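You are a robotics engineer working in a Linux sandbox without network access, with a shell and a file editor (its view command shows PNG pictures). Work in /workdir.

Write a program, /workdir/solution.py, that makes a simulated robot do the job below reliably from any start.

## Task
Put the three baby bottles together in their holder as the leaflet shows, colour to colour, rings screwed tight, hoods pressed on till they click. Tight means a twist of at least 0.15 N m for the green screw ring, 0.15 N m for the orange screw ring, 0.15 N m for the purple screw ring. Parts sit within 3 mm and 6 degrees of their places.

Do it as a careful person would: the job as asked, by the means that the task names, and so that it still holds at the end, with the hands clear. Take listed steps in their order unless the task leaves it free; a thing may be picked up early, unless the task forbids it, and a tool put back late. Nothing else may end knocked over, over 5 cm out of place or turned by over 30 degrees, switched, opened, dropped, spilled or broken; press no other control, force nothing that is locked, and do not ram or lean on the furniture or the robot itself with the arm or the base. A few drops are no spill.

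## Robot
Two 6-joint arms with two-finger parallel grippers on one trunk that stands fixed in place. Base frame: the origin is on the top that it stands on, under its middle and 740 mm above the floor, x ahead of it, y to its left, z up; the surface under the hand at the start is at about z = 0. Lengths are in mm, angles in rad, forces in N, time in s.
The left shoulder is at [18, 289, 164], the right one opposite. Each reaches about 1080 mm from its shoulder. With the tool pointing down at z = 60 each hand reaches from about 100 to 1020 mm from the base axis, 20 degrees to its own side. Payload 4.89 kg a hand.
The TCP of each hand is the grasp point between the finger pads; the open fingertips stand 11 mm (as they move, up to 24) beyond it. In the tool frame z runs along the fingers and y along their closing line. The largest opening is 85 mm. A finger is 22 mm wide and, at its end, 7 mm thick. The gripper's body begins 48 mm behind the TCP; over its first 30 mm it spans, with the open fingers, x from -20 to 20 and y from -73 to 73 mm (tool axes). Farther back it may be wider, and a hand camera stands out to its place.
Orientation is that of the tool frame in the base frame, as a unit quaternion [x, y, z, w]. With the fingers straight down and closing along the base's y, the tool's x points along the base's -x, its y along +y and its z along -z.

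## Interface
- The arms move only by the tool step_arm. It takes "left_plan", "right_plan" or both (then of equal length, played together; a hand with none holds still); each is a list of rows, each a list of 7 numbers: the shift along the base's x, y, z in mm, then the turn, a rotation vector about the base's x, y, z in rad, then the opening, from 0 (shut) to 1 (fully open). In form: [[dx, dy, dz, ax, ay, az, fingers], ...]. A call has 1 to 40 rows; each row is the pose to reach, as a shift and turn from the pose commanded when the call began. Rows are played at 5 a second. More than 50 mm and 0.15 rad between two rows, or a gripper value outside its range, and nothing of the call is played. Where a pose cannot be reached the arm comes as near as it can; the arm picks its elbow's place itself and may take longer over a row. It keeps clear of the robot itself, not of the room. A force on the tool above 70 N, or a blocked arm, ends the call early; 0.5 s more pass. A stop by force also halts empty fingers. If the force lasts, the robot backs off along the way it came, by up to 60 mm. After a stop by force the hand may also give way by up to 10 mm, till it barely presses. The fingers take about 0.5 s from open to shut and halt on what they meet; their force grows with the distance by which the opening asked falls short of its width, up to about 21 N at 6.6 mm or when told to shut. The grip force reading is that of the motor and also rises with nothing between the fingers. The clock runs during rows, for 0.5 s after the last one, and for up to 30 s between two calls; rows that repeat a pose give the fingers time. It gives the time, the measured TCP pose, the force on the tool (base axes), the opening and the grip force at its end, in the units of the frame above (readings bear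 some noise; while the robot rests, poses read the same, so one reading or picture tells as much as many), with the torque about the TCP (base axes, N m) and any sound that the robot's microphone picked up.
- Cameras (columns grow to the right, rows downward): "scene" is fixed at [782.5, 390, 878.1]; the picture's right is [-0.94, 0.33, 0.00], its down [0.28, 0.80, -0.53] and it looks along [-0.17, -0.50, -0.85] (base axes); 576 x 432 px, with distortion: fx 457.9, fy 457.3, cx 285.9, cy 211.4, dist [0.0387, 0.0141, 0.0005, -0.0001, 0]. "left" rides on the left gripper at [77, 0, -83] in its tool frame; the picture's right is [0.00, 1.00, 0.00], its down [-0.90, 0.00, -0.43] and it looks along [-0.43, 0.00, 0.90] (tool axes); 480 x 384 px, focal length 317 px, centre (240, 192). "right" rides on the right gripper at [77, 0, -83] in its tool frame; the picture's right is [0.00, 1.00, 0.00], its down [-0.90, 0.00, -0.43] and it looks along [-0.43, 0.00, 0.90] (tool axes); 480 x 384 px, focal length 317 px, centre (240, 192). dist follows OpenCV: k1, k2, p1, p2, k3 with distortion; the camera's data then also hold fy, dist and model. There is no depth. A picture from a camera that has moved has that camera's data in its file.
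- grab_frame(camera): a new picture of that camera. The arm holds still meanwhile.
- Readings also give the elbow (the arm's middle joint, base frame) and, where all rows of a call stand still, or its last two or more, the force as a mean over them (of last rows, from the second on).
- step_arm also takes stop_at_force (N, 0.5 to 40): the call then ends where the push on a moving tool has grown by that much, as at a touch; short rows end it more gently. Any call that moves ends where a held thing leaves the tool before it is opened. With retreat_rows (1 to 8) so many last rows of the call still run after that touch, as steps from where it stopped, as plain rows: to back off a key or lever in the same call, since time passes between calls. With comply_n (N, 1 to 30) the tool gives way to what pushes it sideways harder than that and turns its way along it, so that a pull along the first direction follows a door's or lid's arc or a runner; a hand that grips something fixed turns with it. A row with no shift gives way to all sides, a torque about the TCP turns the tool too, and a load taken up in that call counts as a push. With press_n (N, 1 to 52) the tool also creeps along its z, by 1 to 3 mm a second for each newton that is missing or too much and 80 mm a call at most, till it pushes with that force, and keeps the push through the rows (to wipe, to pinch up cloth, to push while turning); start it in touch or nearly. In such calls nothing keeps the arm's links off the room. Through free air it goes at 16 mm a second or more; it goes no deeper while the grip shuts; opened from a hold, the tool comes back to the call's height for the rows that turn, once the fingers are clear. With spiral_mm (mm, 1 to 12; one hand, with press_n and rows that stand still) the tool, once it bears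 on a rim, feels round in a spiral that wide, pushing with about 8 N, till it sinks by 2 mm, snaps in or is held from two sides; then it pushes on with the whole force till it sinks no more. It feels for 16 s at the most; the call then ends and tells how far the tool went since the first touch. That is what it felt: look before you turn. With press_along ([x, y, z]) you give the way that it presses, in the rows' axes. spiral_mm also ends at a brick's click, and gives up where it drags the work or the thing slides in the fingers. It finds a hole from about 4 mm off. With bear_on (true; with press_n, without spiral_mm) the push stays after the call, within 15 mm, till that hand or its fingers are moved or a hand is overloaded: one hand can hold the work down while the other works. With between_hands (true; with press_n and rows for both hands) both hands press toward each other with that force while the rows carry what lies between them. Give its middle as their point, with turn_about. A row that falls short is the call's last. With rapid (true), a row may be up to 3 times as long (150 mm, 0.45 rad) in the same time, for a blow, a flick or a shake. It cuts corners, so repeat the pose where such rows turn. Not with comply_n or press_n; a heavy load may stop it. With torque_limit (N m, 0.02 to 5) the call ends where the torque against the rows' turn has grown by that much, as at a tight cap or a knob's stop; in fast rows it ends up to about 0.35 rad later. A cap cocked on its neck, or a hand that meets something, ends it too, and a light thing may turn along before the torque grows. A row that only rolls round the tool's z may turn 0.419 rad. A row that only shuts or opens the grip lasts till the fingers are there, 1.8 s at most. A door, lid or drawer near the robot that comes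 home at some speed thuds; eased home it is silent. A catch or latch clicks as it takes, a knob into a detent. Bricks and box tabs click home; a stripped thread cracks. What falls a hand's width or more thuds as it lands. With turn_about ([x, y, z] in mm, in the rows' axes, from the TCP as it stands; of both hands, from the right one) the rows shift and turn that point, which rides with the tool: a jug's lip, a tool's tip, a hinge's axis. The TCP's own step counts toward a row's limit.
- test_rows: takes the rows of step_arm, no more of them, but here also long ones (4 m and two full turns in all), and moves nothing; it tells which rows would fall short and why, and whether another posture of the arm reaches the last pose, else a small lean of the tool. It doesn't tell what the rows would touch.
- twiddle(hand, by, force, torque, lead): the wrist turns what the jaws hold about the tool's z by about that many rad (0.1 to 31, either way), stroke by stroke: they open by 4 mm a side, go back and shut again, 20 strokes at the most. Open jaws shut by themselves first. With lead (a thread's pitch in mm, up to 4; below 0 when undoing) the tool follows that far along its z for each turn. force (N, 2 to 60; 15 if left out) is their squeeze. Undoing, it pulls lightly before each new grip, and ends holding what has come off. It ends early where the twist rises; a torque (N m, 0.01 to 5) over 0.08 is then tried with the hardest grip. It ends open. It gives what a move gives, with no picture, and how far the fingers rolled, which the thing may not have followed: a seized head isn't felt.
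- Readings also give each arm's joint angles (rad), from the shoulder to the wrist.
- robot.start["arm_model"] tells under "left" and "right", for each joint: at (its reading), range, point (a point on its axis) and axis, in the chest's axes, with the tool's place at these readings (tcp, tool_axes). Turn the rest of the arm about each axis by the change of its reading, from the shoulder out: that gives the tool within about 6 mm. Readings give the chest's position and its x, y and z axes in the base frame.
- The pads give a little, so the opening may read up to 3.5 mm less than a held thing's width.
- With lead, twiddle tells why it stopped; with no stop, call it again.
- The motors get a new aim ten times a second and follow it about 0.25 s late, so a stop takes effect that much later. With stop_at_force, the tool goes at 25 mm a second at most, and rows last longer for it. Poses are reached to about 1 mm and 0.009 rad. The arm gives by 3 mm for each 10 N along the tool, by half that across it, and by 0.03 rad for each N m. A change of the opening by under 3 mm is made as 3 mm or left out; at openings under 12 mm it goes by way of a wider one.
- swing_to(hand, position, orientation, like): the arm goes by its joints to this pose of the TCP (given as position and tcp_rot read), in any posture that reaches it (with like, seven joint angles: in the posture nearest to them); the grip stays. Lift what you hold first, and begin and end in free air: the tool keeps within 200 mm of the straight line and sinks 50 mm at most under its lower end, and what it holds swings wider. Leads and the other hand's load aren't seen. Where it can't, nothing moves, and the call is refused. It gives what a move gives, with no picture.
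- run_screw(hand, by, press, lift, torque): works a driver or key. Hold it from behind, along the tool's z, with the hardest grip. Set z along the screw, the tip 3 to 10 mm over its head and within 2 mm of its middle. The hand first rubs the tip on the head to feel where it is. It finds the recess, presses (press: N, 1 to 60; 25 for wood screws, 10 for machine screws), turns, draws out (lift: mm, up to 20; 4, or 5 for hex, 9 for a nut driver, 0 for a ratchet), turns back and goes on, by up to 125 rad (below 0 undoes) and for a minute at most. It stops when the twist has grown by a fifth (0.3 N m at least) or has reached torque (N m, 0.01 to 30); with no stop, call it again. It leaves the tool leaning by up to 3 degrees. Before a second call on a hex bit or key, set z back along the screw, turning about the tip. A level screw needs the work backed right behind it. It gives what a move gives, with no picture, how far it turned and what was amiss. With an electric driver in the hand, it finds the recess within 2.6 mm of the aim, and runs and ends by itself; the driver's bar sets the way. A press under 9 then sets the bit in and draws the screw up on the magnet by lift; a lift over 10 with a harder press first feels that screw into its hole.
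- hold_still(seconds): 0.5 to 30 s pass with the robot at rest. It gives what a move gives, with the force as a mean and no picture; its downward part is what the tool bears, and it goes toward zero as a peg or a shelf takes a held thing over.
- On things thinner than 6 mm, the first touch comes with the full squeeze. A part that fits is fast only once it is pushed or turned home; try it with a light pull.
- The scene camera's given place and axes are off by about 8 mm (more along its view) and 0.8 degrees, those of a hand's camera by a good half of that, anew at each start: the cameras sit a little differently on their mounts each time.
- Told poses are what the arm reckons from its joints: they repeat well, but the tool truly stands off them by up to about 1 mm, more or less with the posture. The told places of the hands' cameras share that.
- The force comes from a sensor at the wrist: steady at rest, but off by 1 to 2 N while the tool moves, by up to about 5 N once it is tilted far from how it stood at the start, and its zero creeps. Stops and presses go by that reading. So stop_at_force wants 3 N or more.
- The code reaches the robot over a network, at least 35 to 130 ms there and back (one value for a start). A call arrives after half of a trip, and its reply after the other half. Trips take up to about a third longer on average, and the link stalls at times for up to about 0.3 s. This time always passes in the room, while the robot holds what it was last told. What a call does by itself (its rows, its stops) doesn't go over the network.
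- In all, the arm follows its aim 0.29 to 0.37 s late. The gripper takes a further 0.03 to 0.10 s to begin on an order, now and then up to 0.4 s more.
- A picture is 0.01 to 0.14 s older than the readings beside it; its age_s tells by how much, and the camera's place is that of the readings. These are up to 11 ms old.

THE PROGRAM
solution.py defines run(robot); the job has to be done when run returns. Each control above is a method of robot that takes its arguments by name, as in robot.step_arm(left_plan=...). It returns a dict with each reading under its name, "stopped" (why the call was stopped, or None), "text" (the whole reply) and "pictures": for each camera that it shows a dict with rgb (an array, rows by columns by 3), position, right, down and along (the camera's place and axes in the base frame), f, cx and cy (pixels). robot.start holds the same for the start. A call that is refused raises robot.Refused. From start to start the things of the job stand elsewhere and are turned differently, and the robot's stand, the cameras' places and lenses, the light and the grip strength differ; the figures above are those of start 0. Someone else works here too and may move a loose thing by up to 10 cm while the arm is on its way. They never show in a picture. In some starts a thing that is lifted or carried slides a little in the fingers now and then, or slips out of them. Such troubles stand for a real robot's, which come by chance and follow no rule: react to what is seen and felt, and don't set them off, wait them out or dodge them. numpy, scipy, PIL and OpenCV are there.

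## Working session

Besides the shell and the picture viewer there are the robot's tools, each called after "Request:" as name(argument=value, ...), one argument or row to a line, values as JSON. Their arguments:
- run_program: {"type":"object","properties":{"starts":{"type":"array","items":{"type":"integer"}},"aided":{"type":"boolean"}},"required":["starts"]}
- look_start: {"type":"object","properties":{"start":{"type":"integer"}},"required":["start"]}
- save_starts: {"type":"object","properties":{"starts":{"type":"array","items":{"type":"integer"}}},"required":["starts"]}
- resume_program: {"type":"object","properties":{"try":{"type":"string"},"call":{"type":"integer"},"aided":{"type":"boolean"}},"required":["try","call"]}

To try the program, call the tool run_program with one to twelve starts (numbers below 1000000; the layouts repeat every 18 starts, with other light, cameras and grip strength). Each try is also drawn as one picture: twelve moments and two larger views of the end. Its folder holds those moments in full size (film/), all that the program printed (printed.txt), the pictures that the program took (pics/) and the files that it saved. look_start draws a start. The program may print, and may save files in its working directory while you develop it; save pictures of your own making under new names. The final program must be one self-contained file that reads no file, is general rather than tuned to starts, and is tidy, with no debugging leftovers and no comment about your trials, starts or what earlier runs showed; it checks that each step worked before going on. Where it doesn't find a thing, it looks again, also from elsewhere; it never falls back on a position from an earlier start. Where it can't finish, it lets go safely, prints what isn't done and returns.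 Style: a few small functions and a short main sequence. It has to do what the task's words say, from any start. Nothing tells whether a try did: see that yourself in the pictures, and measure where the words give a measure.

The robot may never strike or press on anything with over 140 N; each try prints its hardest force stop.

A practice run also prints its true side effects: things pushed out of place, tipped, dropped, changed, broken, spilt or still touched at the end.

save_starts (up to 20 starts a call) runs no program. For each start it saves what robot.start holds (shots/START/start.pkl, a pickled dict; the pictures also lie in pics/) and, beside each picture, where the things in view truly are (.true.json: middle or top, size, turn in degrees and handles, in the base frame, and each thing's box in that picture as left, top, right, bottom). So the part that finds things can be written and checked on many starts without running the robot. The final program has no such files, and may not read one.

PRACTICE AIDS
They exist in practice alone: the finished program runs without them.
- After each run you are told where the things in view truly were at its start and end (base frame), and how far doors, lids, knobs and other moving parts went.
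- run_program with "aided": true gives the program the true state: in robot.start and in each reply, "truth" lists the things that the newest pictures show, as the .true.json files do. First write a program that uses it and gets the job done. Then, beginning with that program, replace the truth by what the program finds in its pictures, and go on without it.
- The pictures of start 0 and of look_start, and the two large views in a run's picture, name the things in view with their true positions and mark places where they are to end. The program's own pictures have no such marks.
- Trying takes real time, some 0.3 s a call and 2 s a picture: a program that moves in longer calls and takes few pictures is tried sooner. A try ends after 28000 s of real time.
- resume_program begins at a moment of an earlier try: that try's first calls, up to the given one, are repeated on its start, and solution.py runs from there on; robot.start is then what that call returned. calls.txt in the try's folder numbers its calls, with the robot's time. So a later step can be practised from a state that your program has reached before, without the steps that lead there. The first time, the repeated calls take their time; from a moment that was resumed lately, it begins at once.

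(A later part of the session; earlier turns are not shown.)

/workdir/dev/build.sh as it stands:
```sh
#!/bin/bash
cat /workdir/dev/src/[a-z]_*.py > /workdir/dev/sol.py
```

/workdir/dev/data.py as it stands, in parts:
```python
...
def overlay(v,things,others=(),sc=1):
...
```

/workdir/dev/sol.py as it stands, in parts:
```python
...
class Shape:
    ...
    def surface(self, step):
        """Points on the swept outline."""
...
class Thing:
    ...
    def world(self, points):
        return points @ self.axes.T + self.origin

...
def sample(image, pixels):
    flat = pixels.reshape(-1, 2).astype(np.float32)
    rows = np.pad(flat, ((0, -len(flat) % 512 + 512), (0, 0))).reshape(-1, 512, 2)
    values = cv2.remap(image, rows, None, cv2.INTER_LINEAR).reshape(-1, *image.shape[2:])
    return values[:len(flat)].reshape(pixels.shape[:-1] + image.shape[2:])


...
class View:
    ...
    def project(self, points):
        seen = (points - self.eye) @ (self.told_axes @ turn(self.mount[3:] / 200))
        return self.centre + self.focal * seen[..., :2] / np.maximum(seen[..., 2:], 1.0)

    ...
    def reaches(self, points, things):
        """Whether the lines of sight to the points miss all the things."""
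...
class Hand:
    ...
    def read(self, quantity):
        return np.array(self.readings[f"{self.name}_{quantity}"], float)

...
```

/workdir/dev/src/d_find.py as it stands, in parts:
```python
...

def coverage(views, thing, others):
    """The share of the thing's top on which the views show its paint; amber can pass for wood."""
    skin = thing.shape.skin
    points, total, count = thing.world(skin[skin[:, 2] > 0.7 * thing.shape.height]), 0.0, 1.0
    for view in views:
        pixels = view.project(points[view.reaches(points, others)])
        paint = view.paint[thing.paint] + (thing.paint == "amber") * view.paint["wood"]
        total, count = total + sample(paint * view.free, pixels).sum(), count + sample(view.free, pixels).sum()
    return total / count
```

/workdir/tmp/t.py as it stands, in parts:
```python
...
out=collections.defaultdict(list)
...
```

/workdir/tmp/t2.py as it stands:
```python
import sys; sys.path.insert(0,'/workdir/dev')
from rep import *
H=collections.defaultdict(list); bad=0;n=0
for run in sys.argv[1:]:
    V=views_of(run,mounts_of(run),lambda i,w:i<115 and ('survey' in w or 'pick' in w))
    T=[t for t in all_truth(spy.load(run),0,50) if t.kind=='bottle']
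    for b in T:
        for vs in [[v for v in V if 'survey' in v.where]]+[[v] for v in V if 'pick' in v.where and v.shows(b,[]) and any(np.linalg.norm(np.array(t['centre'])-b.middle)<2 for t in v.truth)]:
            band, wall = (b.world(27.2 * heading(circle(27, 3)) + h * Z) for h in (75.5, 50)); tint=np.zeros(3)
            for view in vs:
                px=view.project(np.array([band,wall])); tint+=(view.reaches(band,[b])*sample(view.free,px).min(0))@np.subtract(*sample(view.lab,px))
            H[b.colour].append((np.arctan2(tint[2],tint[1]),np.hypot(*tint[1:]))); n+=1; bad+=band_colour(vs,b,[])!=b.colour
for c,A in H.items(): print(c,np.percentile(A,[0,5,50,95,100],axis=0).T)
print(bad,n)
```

```bash
cd /workdir; cat dev/src/h_cell.py dev/src/i_job.py
```

```text
# ---------------------------------------------------------------- moving and looking

class Cell:
    """Both arms and the table. One arm works at a time; the other waits folded."""

    def __init__(self, robot):
        readings = dict(robot.start)
        self.hands = [Hand(robot, name, readings) for name in SIDE]
        self.table, self.surveys, self.surveyed = Table(), itertools.cycle((0.0, 0.25, -0.2)), False

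    def other(self, hand):
        return self.hands[hand is self.hands[0]]

    def nearest(self, point):
        return self.hands[int(point[1] < -60)]

    def space(self, hand, gap=None, but=()):
        """What the hand must keep clear of while the other arm is parked."""
        other = self.other(hand)
        tcp, axes, links = forward(other.name, other.parked)
        arm = [*links, (tcp - 95 * axes[:, 2], tcp - 20 * axes[:, 2], 105)]
        return Space(hand.name, self.table.things(but), arm, hand.gap if gap is None else gap, hand.load)

    def park(self, hand):
        if np.abs(hand.joints - hand.parked).max() > 0.1:
            hand.follow(self.space(hand).route(hand.joints, hand.parked))

    def go(self, hand, tcp, axes):
        """Takes the tool to a pose by a free way, after the other arm has made room."""
        self.park(self.other(hand))
        hand.follow(self.space(hand).route(hand.joints, inverse(hand.name, tcp, axes)))

    def inspect(self, hand, point, like, distance):
        """A view of the point from a free place, with the tool as nearly as may be turned like `like`."""
        axes = np.concatenate([[like], *(tool_axes(SPINS[::3], lean) for lean in LEANS[[0, 3, 4]])])
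        costs = np.linalg.norm(turn_between(like, axes), axis=1)
        options = sorted(itertools.product(range(len(axes)), (0, 40, 90, 150, 220)), key=lambda o: costs[o[0]] + o[1] / 250)
        space = self.space(hand)
        for batch in np.array_split(options, 12):
            turned, depth = axes[batch[:, 0]], distance + batch[:, 1:]
            tcp = point - (52 - 0.3 * depth) * turned[..., 0] - depth * turned[..., 2]
            sight = np.linspace(point, tcp + turned @ CAMERA, 20, axis=1)[:, 5:]
            free = (space.room_at(tcp, turned) > 8) & (clearance(sight, self.table.fixed).min(1) > 15)
            if free.any():
                self.go(hand, tcp[free.argmax()], turned[free.argmax()])
                return hand.look()
        raise Trouble(f"the {hand.name} camera cannot get a view")

    def two_views(self, hand, point, distance, apart):
        """Views of the point with the fingers down, so many rad apart."""
        yaw = np.arctan2(-hand.axes[0, 1], hand.axes[1, 1])
        second = yaw - np.copysign(apart, hand.joints[5] * SIDE[hand.name])
        return [self.inspect(hand, point, tool_axes(angle), distance) for angle in (yaw, second)]

    def look_round(self, hand, ahead):
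        """Lifts the hand without swinging the arm and takes pictures all round the wrist."""
        high, pictures = np.array([hand.parked[0], ahead - 0.12, 1.42 - ahead, 1.3, np.pi / 2, 0.0]), []
        for roll in (-2.6, -1.3, 0.0, 1.3, 2.6):
            hand.follow(joint_steps(hand.name, [hand.joints, high + roll * np.eye(6)[5]]))
            pictures.append(hand.picture())
        hand.follow(joint_steps(hand.name, [hand.joints, hand.parked]))
        hand.wood = table_chroma([picture[0] for picture in pictures])
        return [View(*picture, hand.mount, hand.wood) for picture in pictures]

    def survey(self):
        """Looks round from high up, each time from elsewhere, corrects the cameras on the holder and finds the parts."""
        table, ahead = self.table, next(self.surveys)
        for hand in self.hands if table.fixed else ():
            self.park(hand)
        views = {hand: self.look_round(hand, ahead) for hand in self.hands}
        table.find_leaflet(sum(views.values(), []))
        table.find_holder(sum(views.values(), []))
        for hand in self.hands:
            views[hand] += [self.inspect(hand, table.holder[0].middle, tool_axes(yaw), distance)
                            for yaw, distance in ((2.7, 260), (1.5, 160), (0, 200), (-1.5, 200), (-2.6, 160))]
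            table.holder = refine(views[hand], table.holder, table.fixed, ON_TABLE,
                                  reaches=(14, 10, 6, 4, 3, 2, 1.5, 1.5), mount_spread=5.0)
            print("mount", hand.name, hand.mount, table.holder[0].origin)  # DEV
        table.find_leaflet(sum(views.values(), []))
        table.find_parts(sum(views.values(), []))
        self.surveyed = True

    def look_for_missing(self):
        """Looks in the open places, then all over the table outward from where a part was last known."""
        table, trace = self.table, self.table.trace * [1, 1, 0]
        for part in table.missing():
            for goal in table.places(part):
                with contextlib.suppress(Trouble):
                    self.verify(self.nearest(goal.origin), goal)
        spots = [np.array([x, y, 0.0]) for x in (150, 380, 610) for y in (-390, -130, 130, 390)]
        for spot in [trace, *sorted(spots, key=lambda s: np.linalg.norm(s - trace))]:
            if table.missing():
                print("look", spot, [(t.kind, t.colour) for t in table.missing()])  # DEV
                with contextlib.suppress(Trouble):
                    table.review(self.two_views(self.nearest(spot), spot, 230, 2.8))
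        for part in table.missing():
            raise Trouble(f"a {part.kind} is nowhere to be seen")

    def sight(self, hand, colour, like):
        """Measures the top of a stack with the hand that is to work there, for the arms reckon a little differently."""
        table = self.table
        views = [self.inspect(hand, table.stack(colour)[-1].middle, like, 100)]
        if not table.follow_holder(views):
            table.find_holder(self.two_views(hand, table.holder[0].origin, 300, 2.8))
            raise Trouble("the holder has been moved")
        body = [t for t in table.stack(colour)[-2:] if t.kind != "bottle"]
        return refine(views, body, table.things(but=body), (1, 1, 0.01, 0.01, 0.01, 0.01), reaches=(4, 2, 1.5))[-1].top

    def verify(self, hand, goal):
        """Checks from two sides that a part sits where it was let go, and adds it to its stack if it does."""
        table, kind = self.table, goal.kind
        part = goal.at([*goal.origin[:2], SEAT["vent"] if kind == "vent" else goal.origin[2]])
        table.holder.append(part)
        try:
            views = self.two_views(hand, part.top, 90, 1.5)
        finally:
            table.holder.remove(part)
        seen = refine(views, part.pieces, table.things(), (3, 3, 2, 4, 4, 0.01), reaches=(8, 5, 3, 2, 1.5))
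        score, off = support(views, seen, table.things())[0], np.linalg.norm(seen[0].middle - part.middle)
        print("  verify", kind, seen[0].middle - part.middle, np.degrees(seen[0].tilt).round(1), round(score, 2))  # DEV
        if score > SURE[kind] and off < 7 and seen[0].tilt < np.radians(12):
            return table.holder.append(part)
        if score > SURE[kind]:
            table.loose.append(Thing(kind, own_colour(kind, goal.colour), seen[0].origin, seen[0].axes))
        raise Trouble(f"the {kind} does not sit in its place")


# ---------------------------------------------------------------- fitting a part

Plan = collections.namedtuple("Plan", "hand part goal lean pick_spin place_spin")
NUDGES = [0 * Z, *1.6 * heading(np.radians([90, 270, 0, 180])), *3.0 * heading(np.radians([45, 225, 135, 315]))]


def pick_ease(cell, hand, part, lean, spins=SPINS):
    tcp, axes = grip_poses(part, lean, spins)
    space = cell.space(hand, GRIPS[part.kind].opened, but=[part])
    return space.ease(tcp, axes, (0, -25 * axes[..., 2], -70 * axes[..., 2], LIFT * Z))


def choose(cell, kind):
    """The easiest way to take one of the loose parts of this kind to an open place."""
    table, best, plan = cell.table, -np.inf, None

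    @functools.cache
    def place_ease(hand, colour, lean):
        space = cell.space(hand, GRIPS[kind].opened, but=table.stack(colour))
        return space.ease(*grip_poses(*table.places(Thing(kind, colour)), lean), (0, (ENTRY[kind] + 10) * Z))

    for lean, hand, part in itertools.product(LEANS, cell.hands, [t for t in table.loose if t.kind == kind]):
        if best > 2 * ROOMY - 4 - 2 * lean ** 2:
            break
        picking = pick_ease(cell, hand, part, lean)
        for goal in table.places(part) if picking.max() + ROOMY > best else ():
            placing = place_ease(hand, goal.colour, lean)
            if picking.max() + placing.max() > best:
                best = picking.max() + placing.max()
                plan = Plan(hand, part, goal, lean, SPINS[picking.argmax()], SPINS[placing.argmax()])
    if not plan:
        raise Trouble(f"no free grip on a {kind}")
    print("plan", kind, plan.goal.colour, plan.hand.name, plan.part.middle, np.degrees([plan.part.tilt, *plan[3:]]).round(), round(best, 1))  # DEV
    return plan


def grip_pose(cell, plan, view):
    """The planned grip on the part as the view shows it."""
    cell.table.review([view])
    hand, part = plan.hand, plan.part
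    if part not in cell.table.loose or pick_ease(cell, hand, part, plan.lean, np.array([plan.pick_spin])) == -np.inf:
        raise Trouble(f"things at the {part.kind} are not where they were")
    return grip_poses(part, plan.lean, plan.pick_spin)


def pick(cell, plan):
    hand, part, grip = plan.hand, plan.part, GRIPS[plan.part.kind]
    like = grip_poses(part, plan.lean, plan.pick_spin)[1]
    tcp, axes = grip_pose(cell, plan, cell.inspect(hand, part.middle, like, 130))
    cell.go(hand, tcp - 70 * axes[:, 2], axes)
    tcp, axes = grip_pose(cell, plan, hand.look())
    hand.slide(tcp - 55 * axes[:, 2], axes)
    if hand.slide(tcp, axes, 5, stop_at_force=8):
        hand.grip(grip.closed)
    print("  gripped", hand.gap, hand.read("grasp_force"))  # DEV
    if not hand.grips(grip.width):
        hand.grip(grip.opened)
        hand.slide(tcp - 70 * axes[:, 2], axes)
        raise Trouble(f"the fingers did not close on the {part.kind}")
    cell.table.loose.remove(part)
    hand.carry(part)
    hand.slide(hand.tcp + LIFT * Z, stride=15)
    check_load(hand, hand.look())


def check_load(hand, view):
    """Makes sure that the part is in the fingers, and takes note if it has slid."""
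    DEV(what="load", hand=hand.name, mount=hand.mount.copy(), load=(hand.load.kind, hand.load.colour, hand.load.origin.copy(), hand.load.axes.copy()))  # DEV
    if not hand.holding:
        print("  gap", hand.gap, hand.read("grasp_force"))  # DEV
        raise Trouble(f"the {hand.load.kind} has left the fingers")
    print("  load", hand.gap, hand.read("grasp_force"), support([view], hand.held.pieces, []))  # DEV


def lower(hand, tcp, axes):
    """Lowers the load gently to the pose, or till it meets something; tells how far short it stays."""
    if hand.tcp[2] < tcp[2] + 15 or hand.slide(tcp + 12 * Z, axes, 5, stop_at_force=6):
        hand.slide(tcp - 1 * Z, axes, 2, stop_at_force=5)
    print("  lowered", hand.tcp - tcp, hand.read("ft_force"))  # DEV
    return hand.tcp[2] - tcp[2]


def let_go(hand, rise):
    hand.grip(GRIPS[hand.load.kind].opened)
    hand.load = None
    hand.slide(hand.tcp + rise * Z, stride=15)


def place(cell, hand, goal, like):
    """Sets the load on its stack; where it catches on a rim, tries again a little to each side."""
    table, short = cell.table, ENTRY[goal.kind] - 5
    tcp, axes = hand.aim(goal, like)
    cell.go(hand, tcp + (short + 15) * Z, axes)
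    view = hand.look()
    check_load(hand, view)
    if support([view], table.holder, [*table.fixed, *table.loose, hand.held]) < 0.3:
        raise Trouble("the holder is not where it was")
    tcp, axes = hand.aim(goal, like)
    for nudge in NUDGES:
        hand.slide(tcp + nudge + (short + 5) * Z, axes)
        short = lower(hand, tcp + nudge, axes)
        if short < 2.5:
            return let_go(hand, ENTRY[goal.kind] + 10)
    hand.slide(tcp + (ENTRY[goal.kind] + 10) * Z, axes, 10)
    raise Trouble(f"the {goal.kind} does not go into its place")


def fit(cell, kind):
    """Takes one part of the kind to its place."""
    plan = choose(cell, kind)
    hand, goal = plan.hand, plan.goal
    like = grip_poses(goal, plan.lean, plan.place_spin)[1]
    hand.grip(GRIPS[kind].opened)
    goal.origin[:2] = cell.sight(hand, goal.colour, like if kind != "vent" else tool_axes(plan.place_spin))[:2]
    pick(cell, plan)
    place(cell, hand, goal, like)
    cell.table.trace = goal.origin
    cell.verify(hand, goal)


def free_hands(cell):
    """Puts what a hand still holds back where it came from."""
    for hand in cell.hands:
        if hand.holding:
            tcp, axes = hand.aim(*hand.source)
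            cell.go(hand, tcp + LIFT * Z, axes)
            lower(hand, tcp, axes)
            let_go(hand, LIFT)
            cell.table.loose.append(hand.source[0])
        elif hand.load:
            cell.table.trace, hand.load = hand.tcp, None


# ---------------------------------------------------------------- fastening

RING_STEP, RING_SHOULDER, RING_CLEAR = 42.0, 16.0, 54.0
TIGHT, LAST_TURN = 0.2, 0.8


def widest_sweep(cell, tcp, colour):
    """The hand that can turn farthest clockwise about the upright through tcp, its first axes and the angle."""
    best = 0, None
    for hand in sorted(cell.hands, key=lambda h: np.abs(h.joints - h.parked).max() < 0.1):
        joints = np.tile(inverse(hand.name, tcp, tool_axes(0.0)), (59, 1))
        joints[:, 5] = SIDE[hand.name] * np.linspace(2.9, -2.9, 59)
        if within_limits(joints).all():
            axes = forward(hand.name, joints)[1]
            free = cell.space(hand, RING_CLEAR, cell.table.stack(colour)).room_at(tcp, axes, (-8 * Z, 60 * Z)) > 0
            for start, stop in np.flatnonzero(np.diff(np.r_[0, free, 0])).reshape(-1, 2):
                if stop - start > best[0]:
                    best = stop - start, (hand, axes[start], (stop - start - 1) * 0.1)
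    if best[0] < 15:
        raise Trouble("no room for the hand over the bottle")
    return best[1]


def grip_ring(hand, tcp, axes):
    """Shuts the fingers on the ring's narrow upper step, with their tips on the shoulder under it."""
    for _ in range(4):
        hand.slide(tcp, axes, 5, stop_at_force=8)
        hand.grip(0)
        print("  ring grip", hand.tcp - tcp, hand.gap, hand.read("ft_force"))  # DEV
        if hand.grips(RING_STEP):
            return
        tcp = tcp + np.copysign(2, hand.gap - RING_STEP) * Z
        hand.grip(RING_CLEAR)
    raise Trouble("the fingers do not close on the ring")


def stroke(hand, angle):
    """Turns the ring clockwise, at last under a push that keeps the bottle still; gives its sinking and the twist."""
    idle = hand.read("moment")[2]
    hand.press(15)
    height = hand.tcp[2]
    hand.roll(LAST_TURN - angle, 0.2, press_n=15, torque_limit=0.3)
    sunk, twist = height - hand.tcp[2], hand.read("moment")[2] - idle
    print("  stroke", height, hand.tcp, round(twist, 2), hand.read("ft_force"))  # DEV
    if twist > 0.06 or sunk < 0.3 * (angle - LAST_TURN):
        hand.press(50)
        limit = max(0.33 - (hand.read("moment")[2] - idle), 0.05)
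        free = hand.roll(-LAST_TURN, 0.04, press_n=50, torque_limit=float(limit))
        twist = max(hand.read("moment")[2] - idle, 0 if free else limit)
        print("  tight", hand.tcp, limit, free, round(hand.read("moment")[2] - idle, 2), hand.read("ft_force"))  # DEV
    return sunk, twist


def screw(cell, ring):
    """Runs the ring down, stroke by stroke, till it is on its seat and takes the twist."""
    above = RING_SHOULDER + fingertip(RING_STEP)
    tcp, seated = ring.world(above * Z), SEAT["ring"] + above
    hand, first, sweep = widest_sweep(cell, tcp, ring.colour)
    hand.grip(RING_CLEAR)
    tcp[:2] = cell.sight(hand, ring.colour, first)[:2]
    cell.go(hand, tcp + 60 * Z, first)
    start = hand.joints[5]
    for _ in range(int(20 / (sweep - LAST_TURN)) + 2):
        grip_ring(hand, tcp, first)
        sunk, twist = stroke(hand, sweep)
        tight = twist > TIGHT and hand.tcp[2] < seated + 2 and hand.grips(RING_STEP)
        tcp[2] = seated if tight else max(tcp[2] - sunk, seated)
        cell.table.stack(ring.colour)[-1].origin[2] = tcp[2] - above
        hand.grip(RING_CLEAR)
        hand.slide(tcp + (70 if tight else 12) * Z)
        if tight:
            return cell.table.fastened.add(("ring", ring.colour))
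        hand.roll(SIDE[hand.name] * (start - hand.joints[5]), 0.4)
    raise Trouble(f"the {ring.colour} ring does not get tight")


def click(cell, hood):
    """Presses the hood home with the shut fingers."""
    tcp = hood.top + fingertip(0) * Z
    hand, first, sweep = widest_sweep(cell, tcp, hood.colour)
    axes = turn(-sweep / 2 * Z) @ first
    hand.grip(0)
    tcp[:2] = cell.sight(hand, hood.colour, axes)[:2]
    cell.go(hand, tcp + 25 * Z, axes)
    hand.slide(tcp - 3 * Z, axes, 3, stop_at_force=5)
    print("  touch", hand.tcp - tcp)  # DEV
    for force in (20, 35, 50):
        hand.press(force)
        print("  click", force, hand.tcp - tcp, hand.read("ft_force"), "heard" in hand.readings["text"])  # DEV
        if "snap" in hand.readings["text"]:
            break
    home = abs(hand.tcp[2] - tcp[2] + 0.5) < 2 and hand.read("ft_force")[2] > 12
    hand.slide(tcp + 70 * Z)
    if not home:
        raise Trouble(f"the {hood.colour} hood does not go home")
    cell.table.fastened.add(("hood", hood.colour))


# ---------------------------------------------------------------- the job

PATIENCE = 5


def next_step(cell):
    """Does the first thing that is still to be done, in the leaflet's order."""
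    table = cell.table
    if not cell.surveyed:
        return cell.survey()
    for part in table.unfastened():
        return (screw if part.kind == "ring" else click)(cell, part)
    if table.missing():
        return cell.look_for_missing()
    return fit(cell, next(kind for kind in STEPS if table.open_colours(kind)))


def DEV(**kw): pass  # DEV


def run(robot):
    cell, troubles = Cell(robot), collections.Counter()
    while cell.table.undone() and max(troubles.values(), default=0) < PATIENCE:
        try:
            free_hands(cell)
            next_step(cell)
        except Trouble as trouble:
            print("TROUBLE", trouble)  # DEV
            troubles[str(trouble)] += 1
    with contextlib.suppress(Trouble):
        free_hands(cell)
        for hand in cell.hands:
            cell.park(hand)
    if cell.table.undone():
        print(f"Stopped, as {troubles.most_common(1)[0][0]}. Not done: {', '.join(cell.table.undone())}.")
    else:
        print("All three bottles are put together.")
```

```bash
cd /workdir; cat dev/wrap.py dev/spy.py dev/rep.py dev/ed.py; cat tmp/t.py; ls runs
```

```text
import sys, traceback; sys.path.insert(0,'/workdir/dev')
import numpy as np, shutil, pickle, contextlib, time
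np.set_printoptions(precision=1,suppress=True,linewidth=200)
import sol, spy
def run(robot):
    shutil.copy('/workdir/dev/sol.py','sol_used.py')
    r=spy.Spy(robot); f=open('dev.pkl','wb')
    def dev(**kw):
        pickle.dump(dict(kw,n=r.n),f); f.flush()
    sol.DEV=dev
    with open('dev.txt','w',buffering=1) as out, contextlib.redirect_stdout(out):
        try: sol.run(r)
        except Exception: traceback.print_exc(file=out)
    lines=open('dev.txt').read().split('\n')
    print('\n'.join([l for l in lines if l.startswith('TROUBLE')][:8]+lines[-2:]),'cpu',round(time.process_time()))
"""Development wrapper: records every call, and replays them offline."""
import pickle, sys, time, traceback, cv2, numpy as np
def pack(r):
    r=dict(r)
    if r.get('pictures'):
        r['pictures']={k:{**p,'rgb':cv2.imencode('.png',p['rgb'])[1]} for k,p in r['pictures'].items()}
    return r
def unpack(r):
    r=dict(r)
    if r.get('pictures'):
        r['pictures']={k:{**p,'rgb':cv2.imdecode(p['rgb'],1)} for k,p in r['pictures'].items()}
    return r
def where():
    return '/'.join(f.name for f in traceback.extract_stack() if f.filename.endswith('sol.py'))
class Spy:
    def __init__(s,robot):
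        s.robot=robot; s.start=robot.start; s.Refused=robot.Refused; s.n=0; s.truth=robot.start.get('truth')
        s.f=open('log.pkl','wb'); pickle.dump(('start',{},pack(robot.start),'',0),s.f); s.t=time.process_time()
    def __getattr__(s,name):
        def call(**kw):
            cpu=time.process_time()-s.t
            try: r=getattr(s.robot,name)(**kw)
            except s.Refused as e:
                print('REFUSED',name,e,where()); pickle.dump((name,kw,{'refused':str(e)},where(),cpu),s.f); raise
            s.n+=1
            if r.get('truth'): s.truth=r['truth']
            pickle.dump((name,kw,pack(r),where(),cpu),s.f); s.f.flush()
            t=r.get('text','')
            if r.get('stopped') or 'heard' in t or 'out of reach' in t:
                print(f'  [{s.n}] {where()[4:]}:',(r.get('stopped') or '').split(';')[0][:90],[l for l in t.split('\n') if 'heard' in l or 'out of reach' in l])
            s.t=time.process_time()
            return r
        return call
def load(run):
    out=[]
    with open(f'/workdir/runs/{run}/log.pkl','rb') as f:
        while True:
            try: out.append(pickle.load(f))
            except EOFError: return out
class End(BaseException): pass
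class Replay:
    class Refused(Exception): pass
    def __init__(s,run,upto=10**9):
        s.log=load(run); s.start=unpack(s.log[0][2]); s.n=0; s.upto=upto; s.truth=s.start.get('truth')
    def __getattr__(s,name):
        def call(**kw):
            s.n+=1
            if s.n>=len(s.log) or s.n>s.upto or s.log[s.n][0]!=name: raise End(s.n,name)
            r=unpack(s.log[s.n][2])
            if r.get('truth'): s.truth=r['truth']
            return r
        return call
import sys; sys.path.insert(0,'/workdir/dev')
from data import *
import sol, spy, traceback
def replay(run,upto=10**9):
    """Runs sol.run on the recorded replies; gives the frames' locals by function name at the end."""
    R=spy.Replay(run,upto)
    try: sol.run(R); return R,{}
    except BaseException as e:
        print('ended:',repr(e),'at call',R.n)
        tb=e.__traceback__; L={}
        while tb: L[tb.tb_frame.f_code.co_name]=tb.tb_frame.f_locals; tb=tb.tb_next
        return R,L
def calls(run,a=0,b=10**9):
    for i,(n,kw,r,w,cpu) in enumerate(spy.load(run)):
        if a<=i<b and i:
            h='left' if ('left_plan' in kw or kw.get('camera')=='left') else 'right'
            o={k:v for k,v in kw.items() if 'plan' not in k}
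            print(i,w[4:],h[0],len(kw.get(h+'_plan',[])),o,f'cpu{cpu:.1f}',r.get('time_s'),r.get(h+'_position'),r.get(h+'_finger_gap'),r.get(h+'_ft_force'),r.get('stopped') or '')
def all_truth(log,a=0,b=10**9):
    seen={}
    for l in log[a:b]:
        for t in l[2].get('truth',[]): seen[(t['name'],tuple(t['centre']))]=t
    return things_of(seen.values())
def views_of(run,mounts=None,keep=lambda i,w:True):
    """Every picture of a run as a View (with .n, .where, .hand, .truth, .tcp, .axes, .gap, .rgb)."""
    log=spy.load(run); st=dict(log[0][2]); raw=[]
    for i,(n,kw,r,w,cpu) in enumerate(log[1:],1):
        if n=='grab_frame':
            h=kw['camera']
            if h=='scene': continue
            raw.append((i,w,h,spy.unpack(r)['pictures'][h],np.array(st[h+'_position']),Rotation.from_quat(st[h+'_tcp_rot']).as_matrix(),st[h+'_finger_gap'],r.get('truth'),[l for name in SIDE for l in forward(name,np.delete(st[name+'_joint angles'],2))[2][:4]]+STANDS+[MAST]))
        else: st.update(r)
    wood={h:table_chroma([x[3] for x in raw if x[2]==h][:5]) for h in SIDE}
    mounts=mounts or {h:np.zeros(6) for h in SIDE}; V=[]
    for i,w,h,p,tcp,axes,gap,truth,links in raw:
        if not keep(i,w): continue
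        v=View(p,tcp,axes,gap,links,mounts[h],wood[h]); v.n,v.where,v.hand,v.truth,v.tcp,v.axes,v.gap,v.rgb=i,w,h,truth,tcp,axes,gap,p['rgb']; V.append(v)
    return V
def devs(run):
    out=[]
    with open(f'/workdir/runs/{run}/dev.pkl','rb') as f:
        while True:
            try: out.append(pickle.load(f))
            except EOFError: return out
def mounts_of(run):
    import re
    m={}
    for l in open(f'/workdir/runs/{run}/dev.txt'):
        if l.startswith('mount'): m[l.split()[1]]=np.array(re.findall(r'\[(.*?)\]',l)[0].split(),float)
    return m
def poses(log):
    st={}; out=[]
    for l in log:
        st={**st,**{k:v for k,v in l[2].items() if k not in('pictures','truth','text')}}; out.append(st)
    return out
def pose(st,h): return np.array(st[h+'_position']),Rotation.from_quat(st[h+'_tcp_rot']).as_matrix()
def sub(f,a,b,n=1):
    import glob
    f,=glob.glob(f'/workdir/dev/src/{f}*.py'); s=open(f).read(); assert s.count(a)==n,(f,a,s.count(a)); open(f,'w').write(s.replace(a,b))
import sys; sys.path.insert(0,'/workdir/dev')
from rep import *
def stack_of(xy,col,n):
    H={'socket':12,'bottle':12,'vent':52,'teat':124,'ring':117,'hood':127.5}
    ks=['socket',*STEPS][:n+1]
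    return [Thing(k,col,[*xy,110.5 if k=='ring' and n==5 else H[k]]) for k in ks]
out=collections.defaultdict(list)
for run in sys.argv[1:]:
    V=views_of(run,mounts_of(run),lambda i,w:'fit/verify' in w)
    for a,b in zip(V[::2],V[1::2]):
        T=things_of(a.truth+b.truth); B=[t for t in T if t.kind=='bottle' and t.origin[2]>8]
        bot=min(B,key=lambda t:np.linalg.norm(a.project(t.top)-[240,230])+np.linalg.norm(b.project(t.top)-[240,230]))
        on=[t.kind for t in T if np.linalg.norm((t.middle-bot.middle)[:2])<6 and t.kind!='socket']
        n=max(STEPS.index(k) for k in on)+1
        for m,label in ((n,'there'),(n+1,'absent'),(1,'absent')):
            if m>5 or (m==1 and label=='absent' and n!=1): continue
            xy,col=bot.origin[:2],bot.colour
            if m==1 and label=='absent':
                S=[t for t in T if t.kind=='socket' and all(np.linalg.norm((t.origin-q.origin)[:2])>20 for q in B) and np.linalg.norm((t.origin-bot.origin)[:2])<100]
                if not S: continue
                xy,col=S[0].origin[:2],S[0].colour
            st=stack_of(xy,col,m); part=st[-1]; below=st[:-1]
            others=below+[q for q in T if np.linalg.norm(q.middle[:2]-xy)>30 and q.kind!='vent']
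            seen=refine([a,b],part.pieces,others,(3,3,2,4,4,.01),reaches=(8,5,3,2,1.5))
            out[part.kind,label].append((support([a,b],seen,others)[0],coverage([a,b],seen[0],others)))
for k in sorted(out):
    A=np.array(out[k]); print(k,len(A),'support',np.percentile(A[:,0],[0,50,100]),'cover',np.percentile(A[:,1],[0,50,100]))
002_start1
003_start1
004_start1
005_start1
006_start1
007_start1
008_start1
009_start1
010_start1
011_start1
012_start1
013_start1
014_start18
014_start19
014_start20
014_start21
014_start22
014_start23
014_start24
014_start25
014_start26
015_start27
015_start30
015_start34
016_start1
017_start1
018_start1
018_start18
018_start20
018_start27
019_start1
019_start18
019_start20
019_start21
019_start23
019_start27
020_start1
020_start18
020_start21
020_start27
021_start0
021_start2
021_start3
021_start4
021_start5
021_start6
021_start7
021_start8
```

```bash
cd /workdir; cat runs/021_start0/dev.txt | cut -c1-200 | tail -120; ls runs/021_start0; cat runs/021_start0/printed.txt | tail -30; cat dev/data.py
```

```text
  load 23.5 4.2 [0.3]
  load 23.5 3.7 [0.3]
  [234] next_step/fit/place/lower/slide/step: stopped in row 8 (left hand): the force on the tool changed by as much as was asked []
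  lowered [ 0.2 -0.3  1.3] [ 0.2  0.4 -0.3]
  verify teat [ 1.1 -1.6  1.6] 3.6 0.62
plan teat purple left [ 664.1 -358.3   22. ] [  0.  30. 315. 330.] 8.7
  holder [-1.4 -0.7 -0. ] 0.66
  gripped 23.5 4.5
  load 23.5 4.5 [0.3]
  load 23.5 4.2 [0.4]
  lowered [-0.4 -0.2 -0.2] [0.8 0.2 1.5]
  verify teat [1.3 0.6 2. ] 3.0 0.63
plan ring green left [539.5 111.8  11. ] [  0.   0. 308. 322.] 10.0
  holder [ 0.6  0.8 -0. ] 0.67
  gripped 48.5 20.4
  load 48.5 20.4 [0.7]
  load 48.5 21.0 [0.6]
  [279] next_step/fit/place/lower/slide/step: stopped in row 5 (left hand): the force on the tool changed by as much as was asked []
  lowered [-0.2 -0.3  8.1] [ 1.   0.1 -0.1]
  [281] next_step/fit/place/lower/slide/step: stopped in row 4 (left hand): the force on the tool changed by as much as was asked []
  lowered [-0.2 -0.  11.3] [ 1.1 -0.1  1.1]
  [284] next_step/fit/place/lower/slide/step: stopped in row 4 (left hand): the force on the tool changed by as much as was asked []
  lowered [-0.3 -0.  10.5] [ 0.6 -0.2 -0.1]
  [287] next_step/fit/place/lower/slide/step: stopped in row 4 (left hand): the force on the tool changed by as much as was asked []
  lowered [-0.3 -0.1 10.1] [ 0.2 -0.2 -0.5]
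  lowered [ 0.3 -0.5 -0. ] [ 0.1 -1.3  0.9]
  verify ring [-1.1  0.4  1.3] 0.4 0.85
  holder [-0.5  1.   0. ] 0.75
  ring grip [ 0.3 -0.7  0.2] 42.0 [0.9 0.1 2.5]
  stroke 155.1 [427.1 -24.1 152.2] 0.02 [-0.8 -1.6 13.6]
  ring grip [-0.6 -0.   0.4] 41.5 [ 1.4 -0.5 -1. ]
  stroke 152.3 [426.6 -24.2 149. ] 0.04 [-2.3 -2.5 16. ]
  ring grip [ 0.8 -0.5  0.3] 42.5 [ 0.4 -0.2  0.8]
  stroke 148.8 [427.5 -24.3 148.6] 0.1 [-3.1 -0.1 16. ]
  [319] next_step/screw/stroke/roll/step: stopped in row 2 (left hand): the torque grew by the amount asked []
  tight [427.8 -25.  148.6] 0.26 False -0.04 [-0.1 -1.5  1.3]
plan ring orange left [540.4 171.3  11. ] [  0.   0. 352. 330.] 11.0
  holder [ 0.4 -1.2  0. ] 0.73
  gripped 48.0 20.4
  load 48.0 20.8 [0.7]
  load 48.0 20.1 [0.7]
  lowered [ 0.4 -0.3  0.3] [0.8 0.3 2.3]
  verify ring [-0.8  0.8  1.5] 2.1 0.84
  holder [-0.5  0.9  0. ] 0.8
  ring grip [ 0.3 -0.1  0.6] 42.5 [0.  0.3 2.4]
  stroke 155.3 [511.  -33.4 152.2] 0.01 [-2.5 -1.1 15.7]
  ring grip [-0.2 -0.4  0.1] 41.2 [0.2 0.1 0.5]
  stroke 151.9 [510.6 -33.3 148.9] 0.02 [-0.5 -2.  14.6]
  ring grip [0.7 0.2 0.7] 42.5 [0.5 0.4 2.7]
  stroke 149.5 [511.3 -33.4 148.7] 0.2 [-2.9 -0.8 15.9]
  [369] next_step/screw/stroke/roll/step: stopped in row 2 (left hand): the torque grew by the amount asked []
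  tight [511.1 -33.7 148.5] 0.17 False -0.02 [-0.1 -0.6  2.1]
  ring grip [0.1 0.5 0.5] 41.5 [0.1 0.6 2.6]
  stroke 148.8 [510.5 -33.5 148.9] 0.15 [-2.9 -2.6 15.1]
  [378] next_step/screw/stroke/roll/step: stopped in row 2 (left hand): the torque grew by the amount asked []
  tight [510.4 -34.  148.9] 0.24 False -0.04 [ 0.9 -0.8  2.3]
plan ring purple left [475.4 110.3  11. ] [  0.   0. 315. 330.] 10.8
  holder [ 1.3 -0.4 -0. ] 0.82
  gripped 48.5 21.0
  load 48.5 21.1 [0.7]
  load 48.5 20.8 [0.7]
  [397] next_step/fit/place/lower/slide/step: stopped in row 5 (left hand): the force on the tool changed by as much as was asked []
  lowered [ 0.3 -0.1  8.6] [0.6 0.4 0.4]
  [399] next_step/fit/place/lower/slide/step: stopped in row 5 (left hand): the force on the tool changed by as much as was asked []
  lowered [-0.3 -0.4 11. ] [0.3 0.  0.2]
  [402] next_step/fit/place/lower/slide/step: stopped in row 4 (left hand): the force on the tool changed by as much as was asked []
  lowered [ 0.2  0.1 10.3] [ 0.4  0.1 -0.7]
  [405] next_step/fit/place/lower/slide/step: stopped in row 5 (left hand): the force on the tool changed by as much as was asked []
  lowered [-0.7 -0.5  8.2] [ 1.1 -0.4  0.5]
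  lowered [ 0.5 -0.4  1.2] [ 1.  -1.2  3.6]
  verify ring [-0.8  0.1  1.2] 0.8 0.88
  holder [-1.3 -0.1  0. ] 0.77
  ring grip [-0.3 -0.2  0.6] 42.5 [ 1.2 -0.9  0. ]
  stroke 155.4 [593.5 -41.1 152.3] 0.04 [ 0.2 -2.3 14.2]
  ring grip [-0.2  0.6  0.8] 41.2 [ 0.9 -0.4  1.6]
  stroke 152.6 [593.2 -41.4 149.5] 0.03 [-0.5 -0.7 13.4]
  ring grip [-0.4 -0.1  0.5] 42.5 [0.8 0.2 0.4]
  stroke 148.9 [594.1 -41.7 148.5] 0.14 [-1.4 -2.2 15.8]
  [437] next_step/screw/stroke/roll/step: stopped in row 2 (left hand): the torque grew by the amount asked []
  tight [594.5 -42.4 148.7] 0.25 False -0.02 [0.3 0.  2.8]
plan hood green left [495.4 231.9  23. ] [  0.   0.  30. 322.] 11.3
  holder [1.4 0.1 0. ] 0.78
  gripped 46.5 8.4
  load 46.5 8.5 [0.6]
  load 46.5 8.1 [0.6]
  lowered [ 0.6 -0.6  0.4] [ 1.2 -0.6  3.2]
  verify hood [-0.3  0.6  1.3] 0.8 0.82
  holder [0.5 0.1 0. ] 0.76
  [467] next_step/click/slide/step: stopped in row 10 (left hand): the force on the tool changed by as much as was asked []
  touch [ 0.1 -0.3  0.8]
  click 20 [ 0.9 -0.5 -0.5] [-1.7  1.2 21.1] False
  [469] next_step/click/press/step:  ['heard: snap']
  click 35 [ 0.6 -0.7 -1.2] [-2.8  1.7 36.1] True
plan hood orange left [475.7 170.8  23. ] [  0.   0. 352. 330.] 11.1
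  holder [ 0.3 -0.1  0. ] 0.81
  gripped 46.5 8.9
  load 46.0 8.3 [0.5]
  load 46.0 8.7 [0.4]
  [487] next_step/fit/place/lower/slide/step: stopped in row 7 (left hand): the force on the tool changed by as much as was asked []
  lowered [ 0.1 -0.9  0.4] [0.7 0.1 1.2]
  verify hood [-1.5  0.2  1.6] 0.1 0.74
  holder [-0.5  0.1  0. ] 0.78
  [498] next_step/click/slide/step: stopped in row 10 (left hand): the force on the tool changed by as much as was asked []
  touch [ 0.  -0.9  0.7]
  [499] next_step/click/press/step:  ['heard: snap']
  click 20 [ 0.2 -0.7 -1.1] [-1.   0.5 19.6] True
plan hood purple left [435.  231.6  23. ] [  0.   0. 352. 330.] 11.1
  holder [-0.6 -0.4  0. ] 0.82
  gripped 46.0 7.3
  load 46.0 7.0 [0.6]
  load 46.0 7.3 [0.5]
  lowered [-0.2 -0.5  0.4] [0.1 0.6 3.9]
  verify hood [-0.3  0.6  1.1] 2.3 0.81
  holder [-0.5  0.8  0. ] 0.83
  [528] next_step/click/slide/step: stopped in row 10 (left hand): the force on the tool changed by as much as was asked []
  touch [ 0.3 -0.2  0.7]
  click 20 [ 0.6 -0.5 -0.6] [ 0.4  1.2 19.1] False
  [530] next_step/click/press/step:  ['heard: snap']
  click 35 [ 0.7 -0.7 -1.1] [-2.3  2.  34.5] True
All three bottles are put together.
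calls.txt
dev.pkl
dev.txt
film
film.png
log.pkl
pics
printed.txt
sol_used.py
solution.py
All three bottles are put together.
 cpu 119
import sys, pickle, glob, numpy as np, cv2
sys.path.insert(0,'/workdir/dev')
from sol import *
np.set_printoptions(precision=2,suppress=True,linewidth=200)
KIND={'banded':'bottle','vent':'vent','teat':'teat','ring':'ring','hood':'hood'}
def things_of(truth):
    out=[]
    for t in truth:
        n=t['name']; c=np.array(t['centre'],float)
        col=n.split()[0] if n.split()[0] in COLOURS else None
        if 'holder' in n:
            A=turn(np.radians(t['yaw'])*Z)
            for i,k in enumerate(COLOURS): out.append(Thing('socket',k,c*[1,1,0]+A@[(i-1)*84,4,12],A))
            continue
        k=[v for key,v in KIND.items() if key in n][0]
        th=Thing(k,col,c-SHAPES[k].height/2*Z); th.truth=t; out.append(th)
    return out
def survey(s):
    D=pickle.load(open(glob.glob(f'/workdir/runs/01[45]_start{s}/survey.pkl')[0],'rb'))
    mounts={h:np.zeros(6) for h in SIDE}
    wood={h:table_chroma([d['pic'] for d in D if d['hand']==h]) for h in SIDE}
    V=[]
    for d in D:
        v=View(d['pic'],*d['pose'],d['gap'],STANDS+[MAST]+forward(d['hand'],inverse(d['hand'],*d['pose']))[2][:4],mounts[d['hand']],wood[d['hand']]); v.rgb=d['pic']['rgb']; v.hand=d['hand']; V.append(v)
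    T={(t['name'],tuple(t['centre'])):t for d in D for t in d['truth']}
    return V,things_of(T.values()),wood
STARTS=[18,19,20,21,22,23,24,25,26,27,30,34]
PAL={'green':(0,200,0),'orange':(0,120,255),'purple':(200,0,160),'blue':(255,160,60),'white':(255,255,255),'amber':(0,255,255),'wood':(60,60,60)}
def paintpic(v): return (sum(v.paint[k][...,None]*np.array(c) for k,c in PAL.items())*(0.3+0.7*v.free[...,None])).astype(np.uint8)
def grid(ims,cols):
    ims=list(ims)
    while len(ims)%cols: ims.append(ims[0]*0)
    return np.vstack([np.hstack(ims[i:i+cols]) for i in range(0,len(ims),cols)])
def overlay(v,things,others=(),sc=1):
    im=cv2.resize(v.rgb[:,:,::-1],None,fx=sc,fy=sc,interpolation=cv2.INTER_CUBIC)
    for t in things:
        p,a,o=v.contour(t,[x for x in others if x is not t])
        if not len(p): continue
        px=v.project(t.world(p))
        for q,oo,f in zip((px+.5)*sc-.5,o,sample(v.free,px)):
            if f>.5: cv2.circle(im,(int(round(q[0])),int(round(q[1]))),0 if sc<2 else 1,(0,0,255) if oo else (255,0,0),-1)
    return im
def world(s):
    V,T,_=survey(s); K=pickle.load(open(f'/workdir/tmp/known{s}.pkl','rb'))
    L=Thing(*K[0]); S={t.colour:t for t in T if t.kind=='socket'}; a,b=S['green'].origin,S['purple'].origin
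    plate=Thing('plate',None,(a+b)/2*[1,1,0],turn(np.arctan2(*(b-a)[1::-1])*Z))
    parts=[t for t in T if t.kind not in('socket','vent')]+[Thing(*k) for k in K if k[0]=='vent']
    return L,plate,S,parts
```

```bash
cd /workdir; python - <<'E'
import sys; sys.path.insert(0,'dev')
from ed import sub
s=open('dev/src/d_find.py').read()
i=s.index('def coverage')
s=s[:i]+'''def coverage(views, thing, stack, others):
    """Where the thing should hide other paints of the stack, the share that shows its own; amber can pass for wood."""
    points = np.vstack([t.world(t.shape.surface(4)) for t in stack if t.paint != thing.paint])
    total, count = 0.0, 1.0
    for view in views:
        pixels = view.project(points[view.reaches(points, others) & ~view.reaches(points, [thing])])
        paint = view.paint[thing.paint] + (thing.paint == "amber") * view.paint["wood"]
        total, count = total + sample(paint * view.free, pixels).sum(), count + sample(view.free, pixels).sum()
    return total / count
'''
open('dev/src/d_find.py','w').write(s)
E
bash dev/build.sh; sed -i 's/coverage(\[a,b\],seen\[0\],others)/coverage([a,b],seen[0],below,others)/' tmp/t.py; sed -i 's/np.percentile(A\[:,1\],\[0,50,100\])/np.percentile(A[:,1],[0,10,50,90,100])/' tmp/t.py; time python tmp/t.py 021_start{0,2,3,4,5,6,7,8} 020_start{1,18,21,27}; grep -h -A1 "click 50\|touch" runs/02*/dev.txt | grep "click 50" | head
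```

```text
('bottle', 'absent') 20 support [0.06 0.19 0.35] cover [0.04 0.06 0.09 0.15 0.17]
('bottle', 'there') 41 support [0.61 0.7  0.77] cover [0.72 0.79 0.88 0.97 0.98]
('hood', 'absent') 30 support [0.19 0.63 0.69] cover [0.14 0.16 0.27 0.34 0.59]
('hood', 'there') 26 support [0.66 0.79 0.84] cover [0.82 0.95 0.99 0.99 1.  ]
('ring', 'absent') 20 support [0.07 0.22 0.29] cover [0.   0.   0.03 0.11 0.16]
('ring', 'there') 30 support [0.65 0.87 0.9 ] cover [0.79 0.87 0.94 0.98 0.99]
('teat', 'absent') 30 support [0.25 0.29 0.35] cover [0.   0.   0.   0.01 0.02]
('teat', 'there') 20 support [0.35 0.63 0.71] cover [0.63 0.78 0.92 0.96 0.97]
('vent', 'absent') 41 support [0.18 0.26 0.34] cover [0.   0.   0.   0.   0.02]
('vent', 'there') 30 support [0.8  0.88 0.9 ] cover [0.84 0.95 0.97 0.99 0.99]
  click 50 [ 1.6 -0.5 -2.5] [-7.1  3.8 50.2] False
  click 50 [ 0.7 -0.7 -2.6] [-7.4  4.  50.5] False
  click 50 [ 1.  -0.2 -2.6] [-7.8  4.2 49.8] False
  click 50 [ 0.1 -0.1 -2.6] [-6.   4.  48.5] False
real	1m23.664s
user	1m21.863s
sys	0m1.067s
```

```bash
cd /workdir; sed -i 's/coverage(\[a,b\],seen\[0\],below,others)/coverage([a,b],part,below,others)/' tmp/t.py; time python tmp/t.py 021_start{0,2,3,4,5,6,7,8} 020_start{1,18,21,27}; grep -h -B8 -A3 "click 50" runs/021_start3/dev.txt | head -60
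```

```text
('bottle', 'absent') 20 support [0.06 0.19 0.35] cover [0.05 0.06 0.09 0.14 0.17]
('bottle', 'there') 41 support [0.61 0.7  0.77] cover [0.72 0.79 0.88 0.98 0.99]
('hood', 'absent') 30 support [0.19 0.63 0.69] cover [0.13 0.15 0.22 0.29 0.89]
('hood', 'there') 26 support [0.66 0.79 0.84] cover [0.82 0.95 0.99 1.   1.  ]
('ring', 'absent') 20 support [0.07 0.22 0.29] cover [0.   0.   0.   0.01 0.01]
('ring', 'there') 30 support [0.65 0.87 0.9 ] cover [0.77 0.82 0.91 0.95 0.99]
('teat', 'absent') 30 support [0.25 0.29 0.35] cover [0.   0.   0.   0.01 0.02]
('teat', 'there') 20 support [0.35 0.63 0.71] cover [0.67 0.74 0.86 0.94 0.97]
('vent', 'absent') 41 support [0.18 0.26 0.34] cover [0.   0.   0.   0.   0.02]
('vent', 'there') 30 support [0.8  0.88 0.9 ] cover [0.83 0.94 0.97 0.98 0.99]
  click 20 [ 0.7 -0.2 -1.8] [-0.8  1.4 19.5] False
  [565] next_step/click/press/step:  ['heard: snap']
  click 35 [ 0.9  0.  -2.6] [-4.2  2.1 36.2] True
TROUBLE the green hood does not go home
  holder [-0.1 -0.2  0. ] 0.83
  touch [ 0.3 -0.  -1.8]
  click 20 [ 1.3 -0.5 -2.2] [-2.6  1.7 20.1] False
  click 35 [ 1.4 -0.4 -2.4] [-4.   2.4 34. ] False
  click 50 [ 1.6 -0.5 -2.5] [-7.1  3.8 50.2] False
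TROUBLE the green hood does not go home
  holder [0.3 0.2 0. ] 0.82
  touch [ 0.4 -0.1 -1.9]
  click 20 [ 0.9 -0.6 -2.3] [-2.7  2.7 20.1] False
  click 35 [ 1.  -0.8 -2.5] [-5.5  3.8 36.6] False
  click 50 [ 0.7 -0.7 -2.6] [-7.4  4.  50.5] False
TROUBLE the green hood does not go home
  holder [0.1 0.1 0. ] 0.82
  touch [ 0.6  0.4 -1.9]
  click 20 [ 1.1 -0.1 -2.3] [-2.9  2.  19.9] False
  click 35 [ 1.2 -0.3 -2.4] [-5.8  3.  34.2] False
  click 50 [ 1.  -0.2 -2.6] [-7.8  4.2 49.8] False
TROUBLE the green hood does not go home
  holder [-0.1 -0.2  0. ] 0.81
  touch [-0.4  0.  -1.9]
  click 20 [ 0.1 -0.2 -2.3] [-2.6  2.  18.8] False
  click 35 [-0.   0.  -2.5] [-3.6  2.8 34.5] False
  click 50 [ 0.1 -0.1 -2.6] [-6.   4.  48.5] False
TROUBLE the green hood does not go home
Stopped, as the green hood does not go home. Not done: fasten the green hood.
real	1m17.038s
user	1m16.284s
sys	0m1.033s
```

```bash
cd /workdir; cat >> tmp/t.py <<'E'
E
python - <<'E'
s=open('/workdir/tmp/t.py').read()
s=s.replace("for k in sorted(out):","            if part.kind=='hood' and label=='absent' and out[part.kind,label][-1][1]>.5:\n                print(run,a.n,on); cv2.imwrite('/workdir/tmp/o.png',np.hstack([overlay(v,[part]) for v in (a,b)]))\nfor k in sorted(out):")
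open('/workdir/tmp/t2.py','w').write(s)
E
python tmp/t2.py 021_start{0,2,3,4,5,6,7,8} 020_start{1,18,21,27} | head -3
```

```text
021_start2 325 ['bottle', 'vent', 'ring', 'bottle', 'vent', 'ring']
('bottle', 'absent') 20 support [0.06 0.19 0.35] cover [0.05 0.06 0.09 0.14 0.17]
('bottle', 'there') 41 support [0.61 0.7  0.77] cover [0.72 0.79 0.88 0.98 0.99]
```

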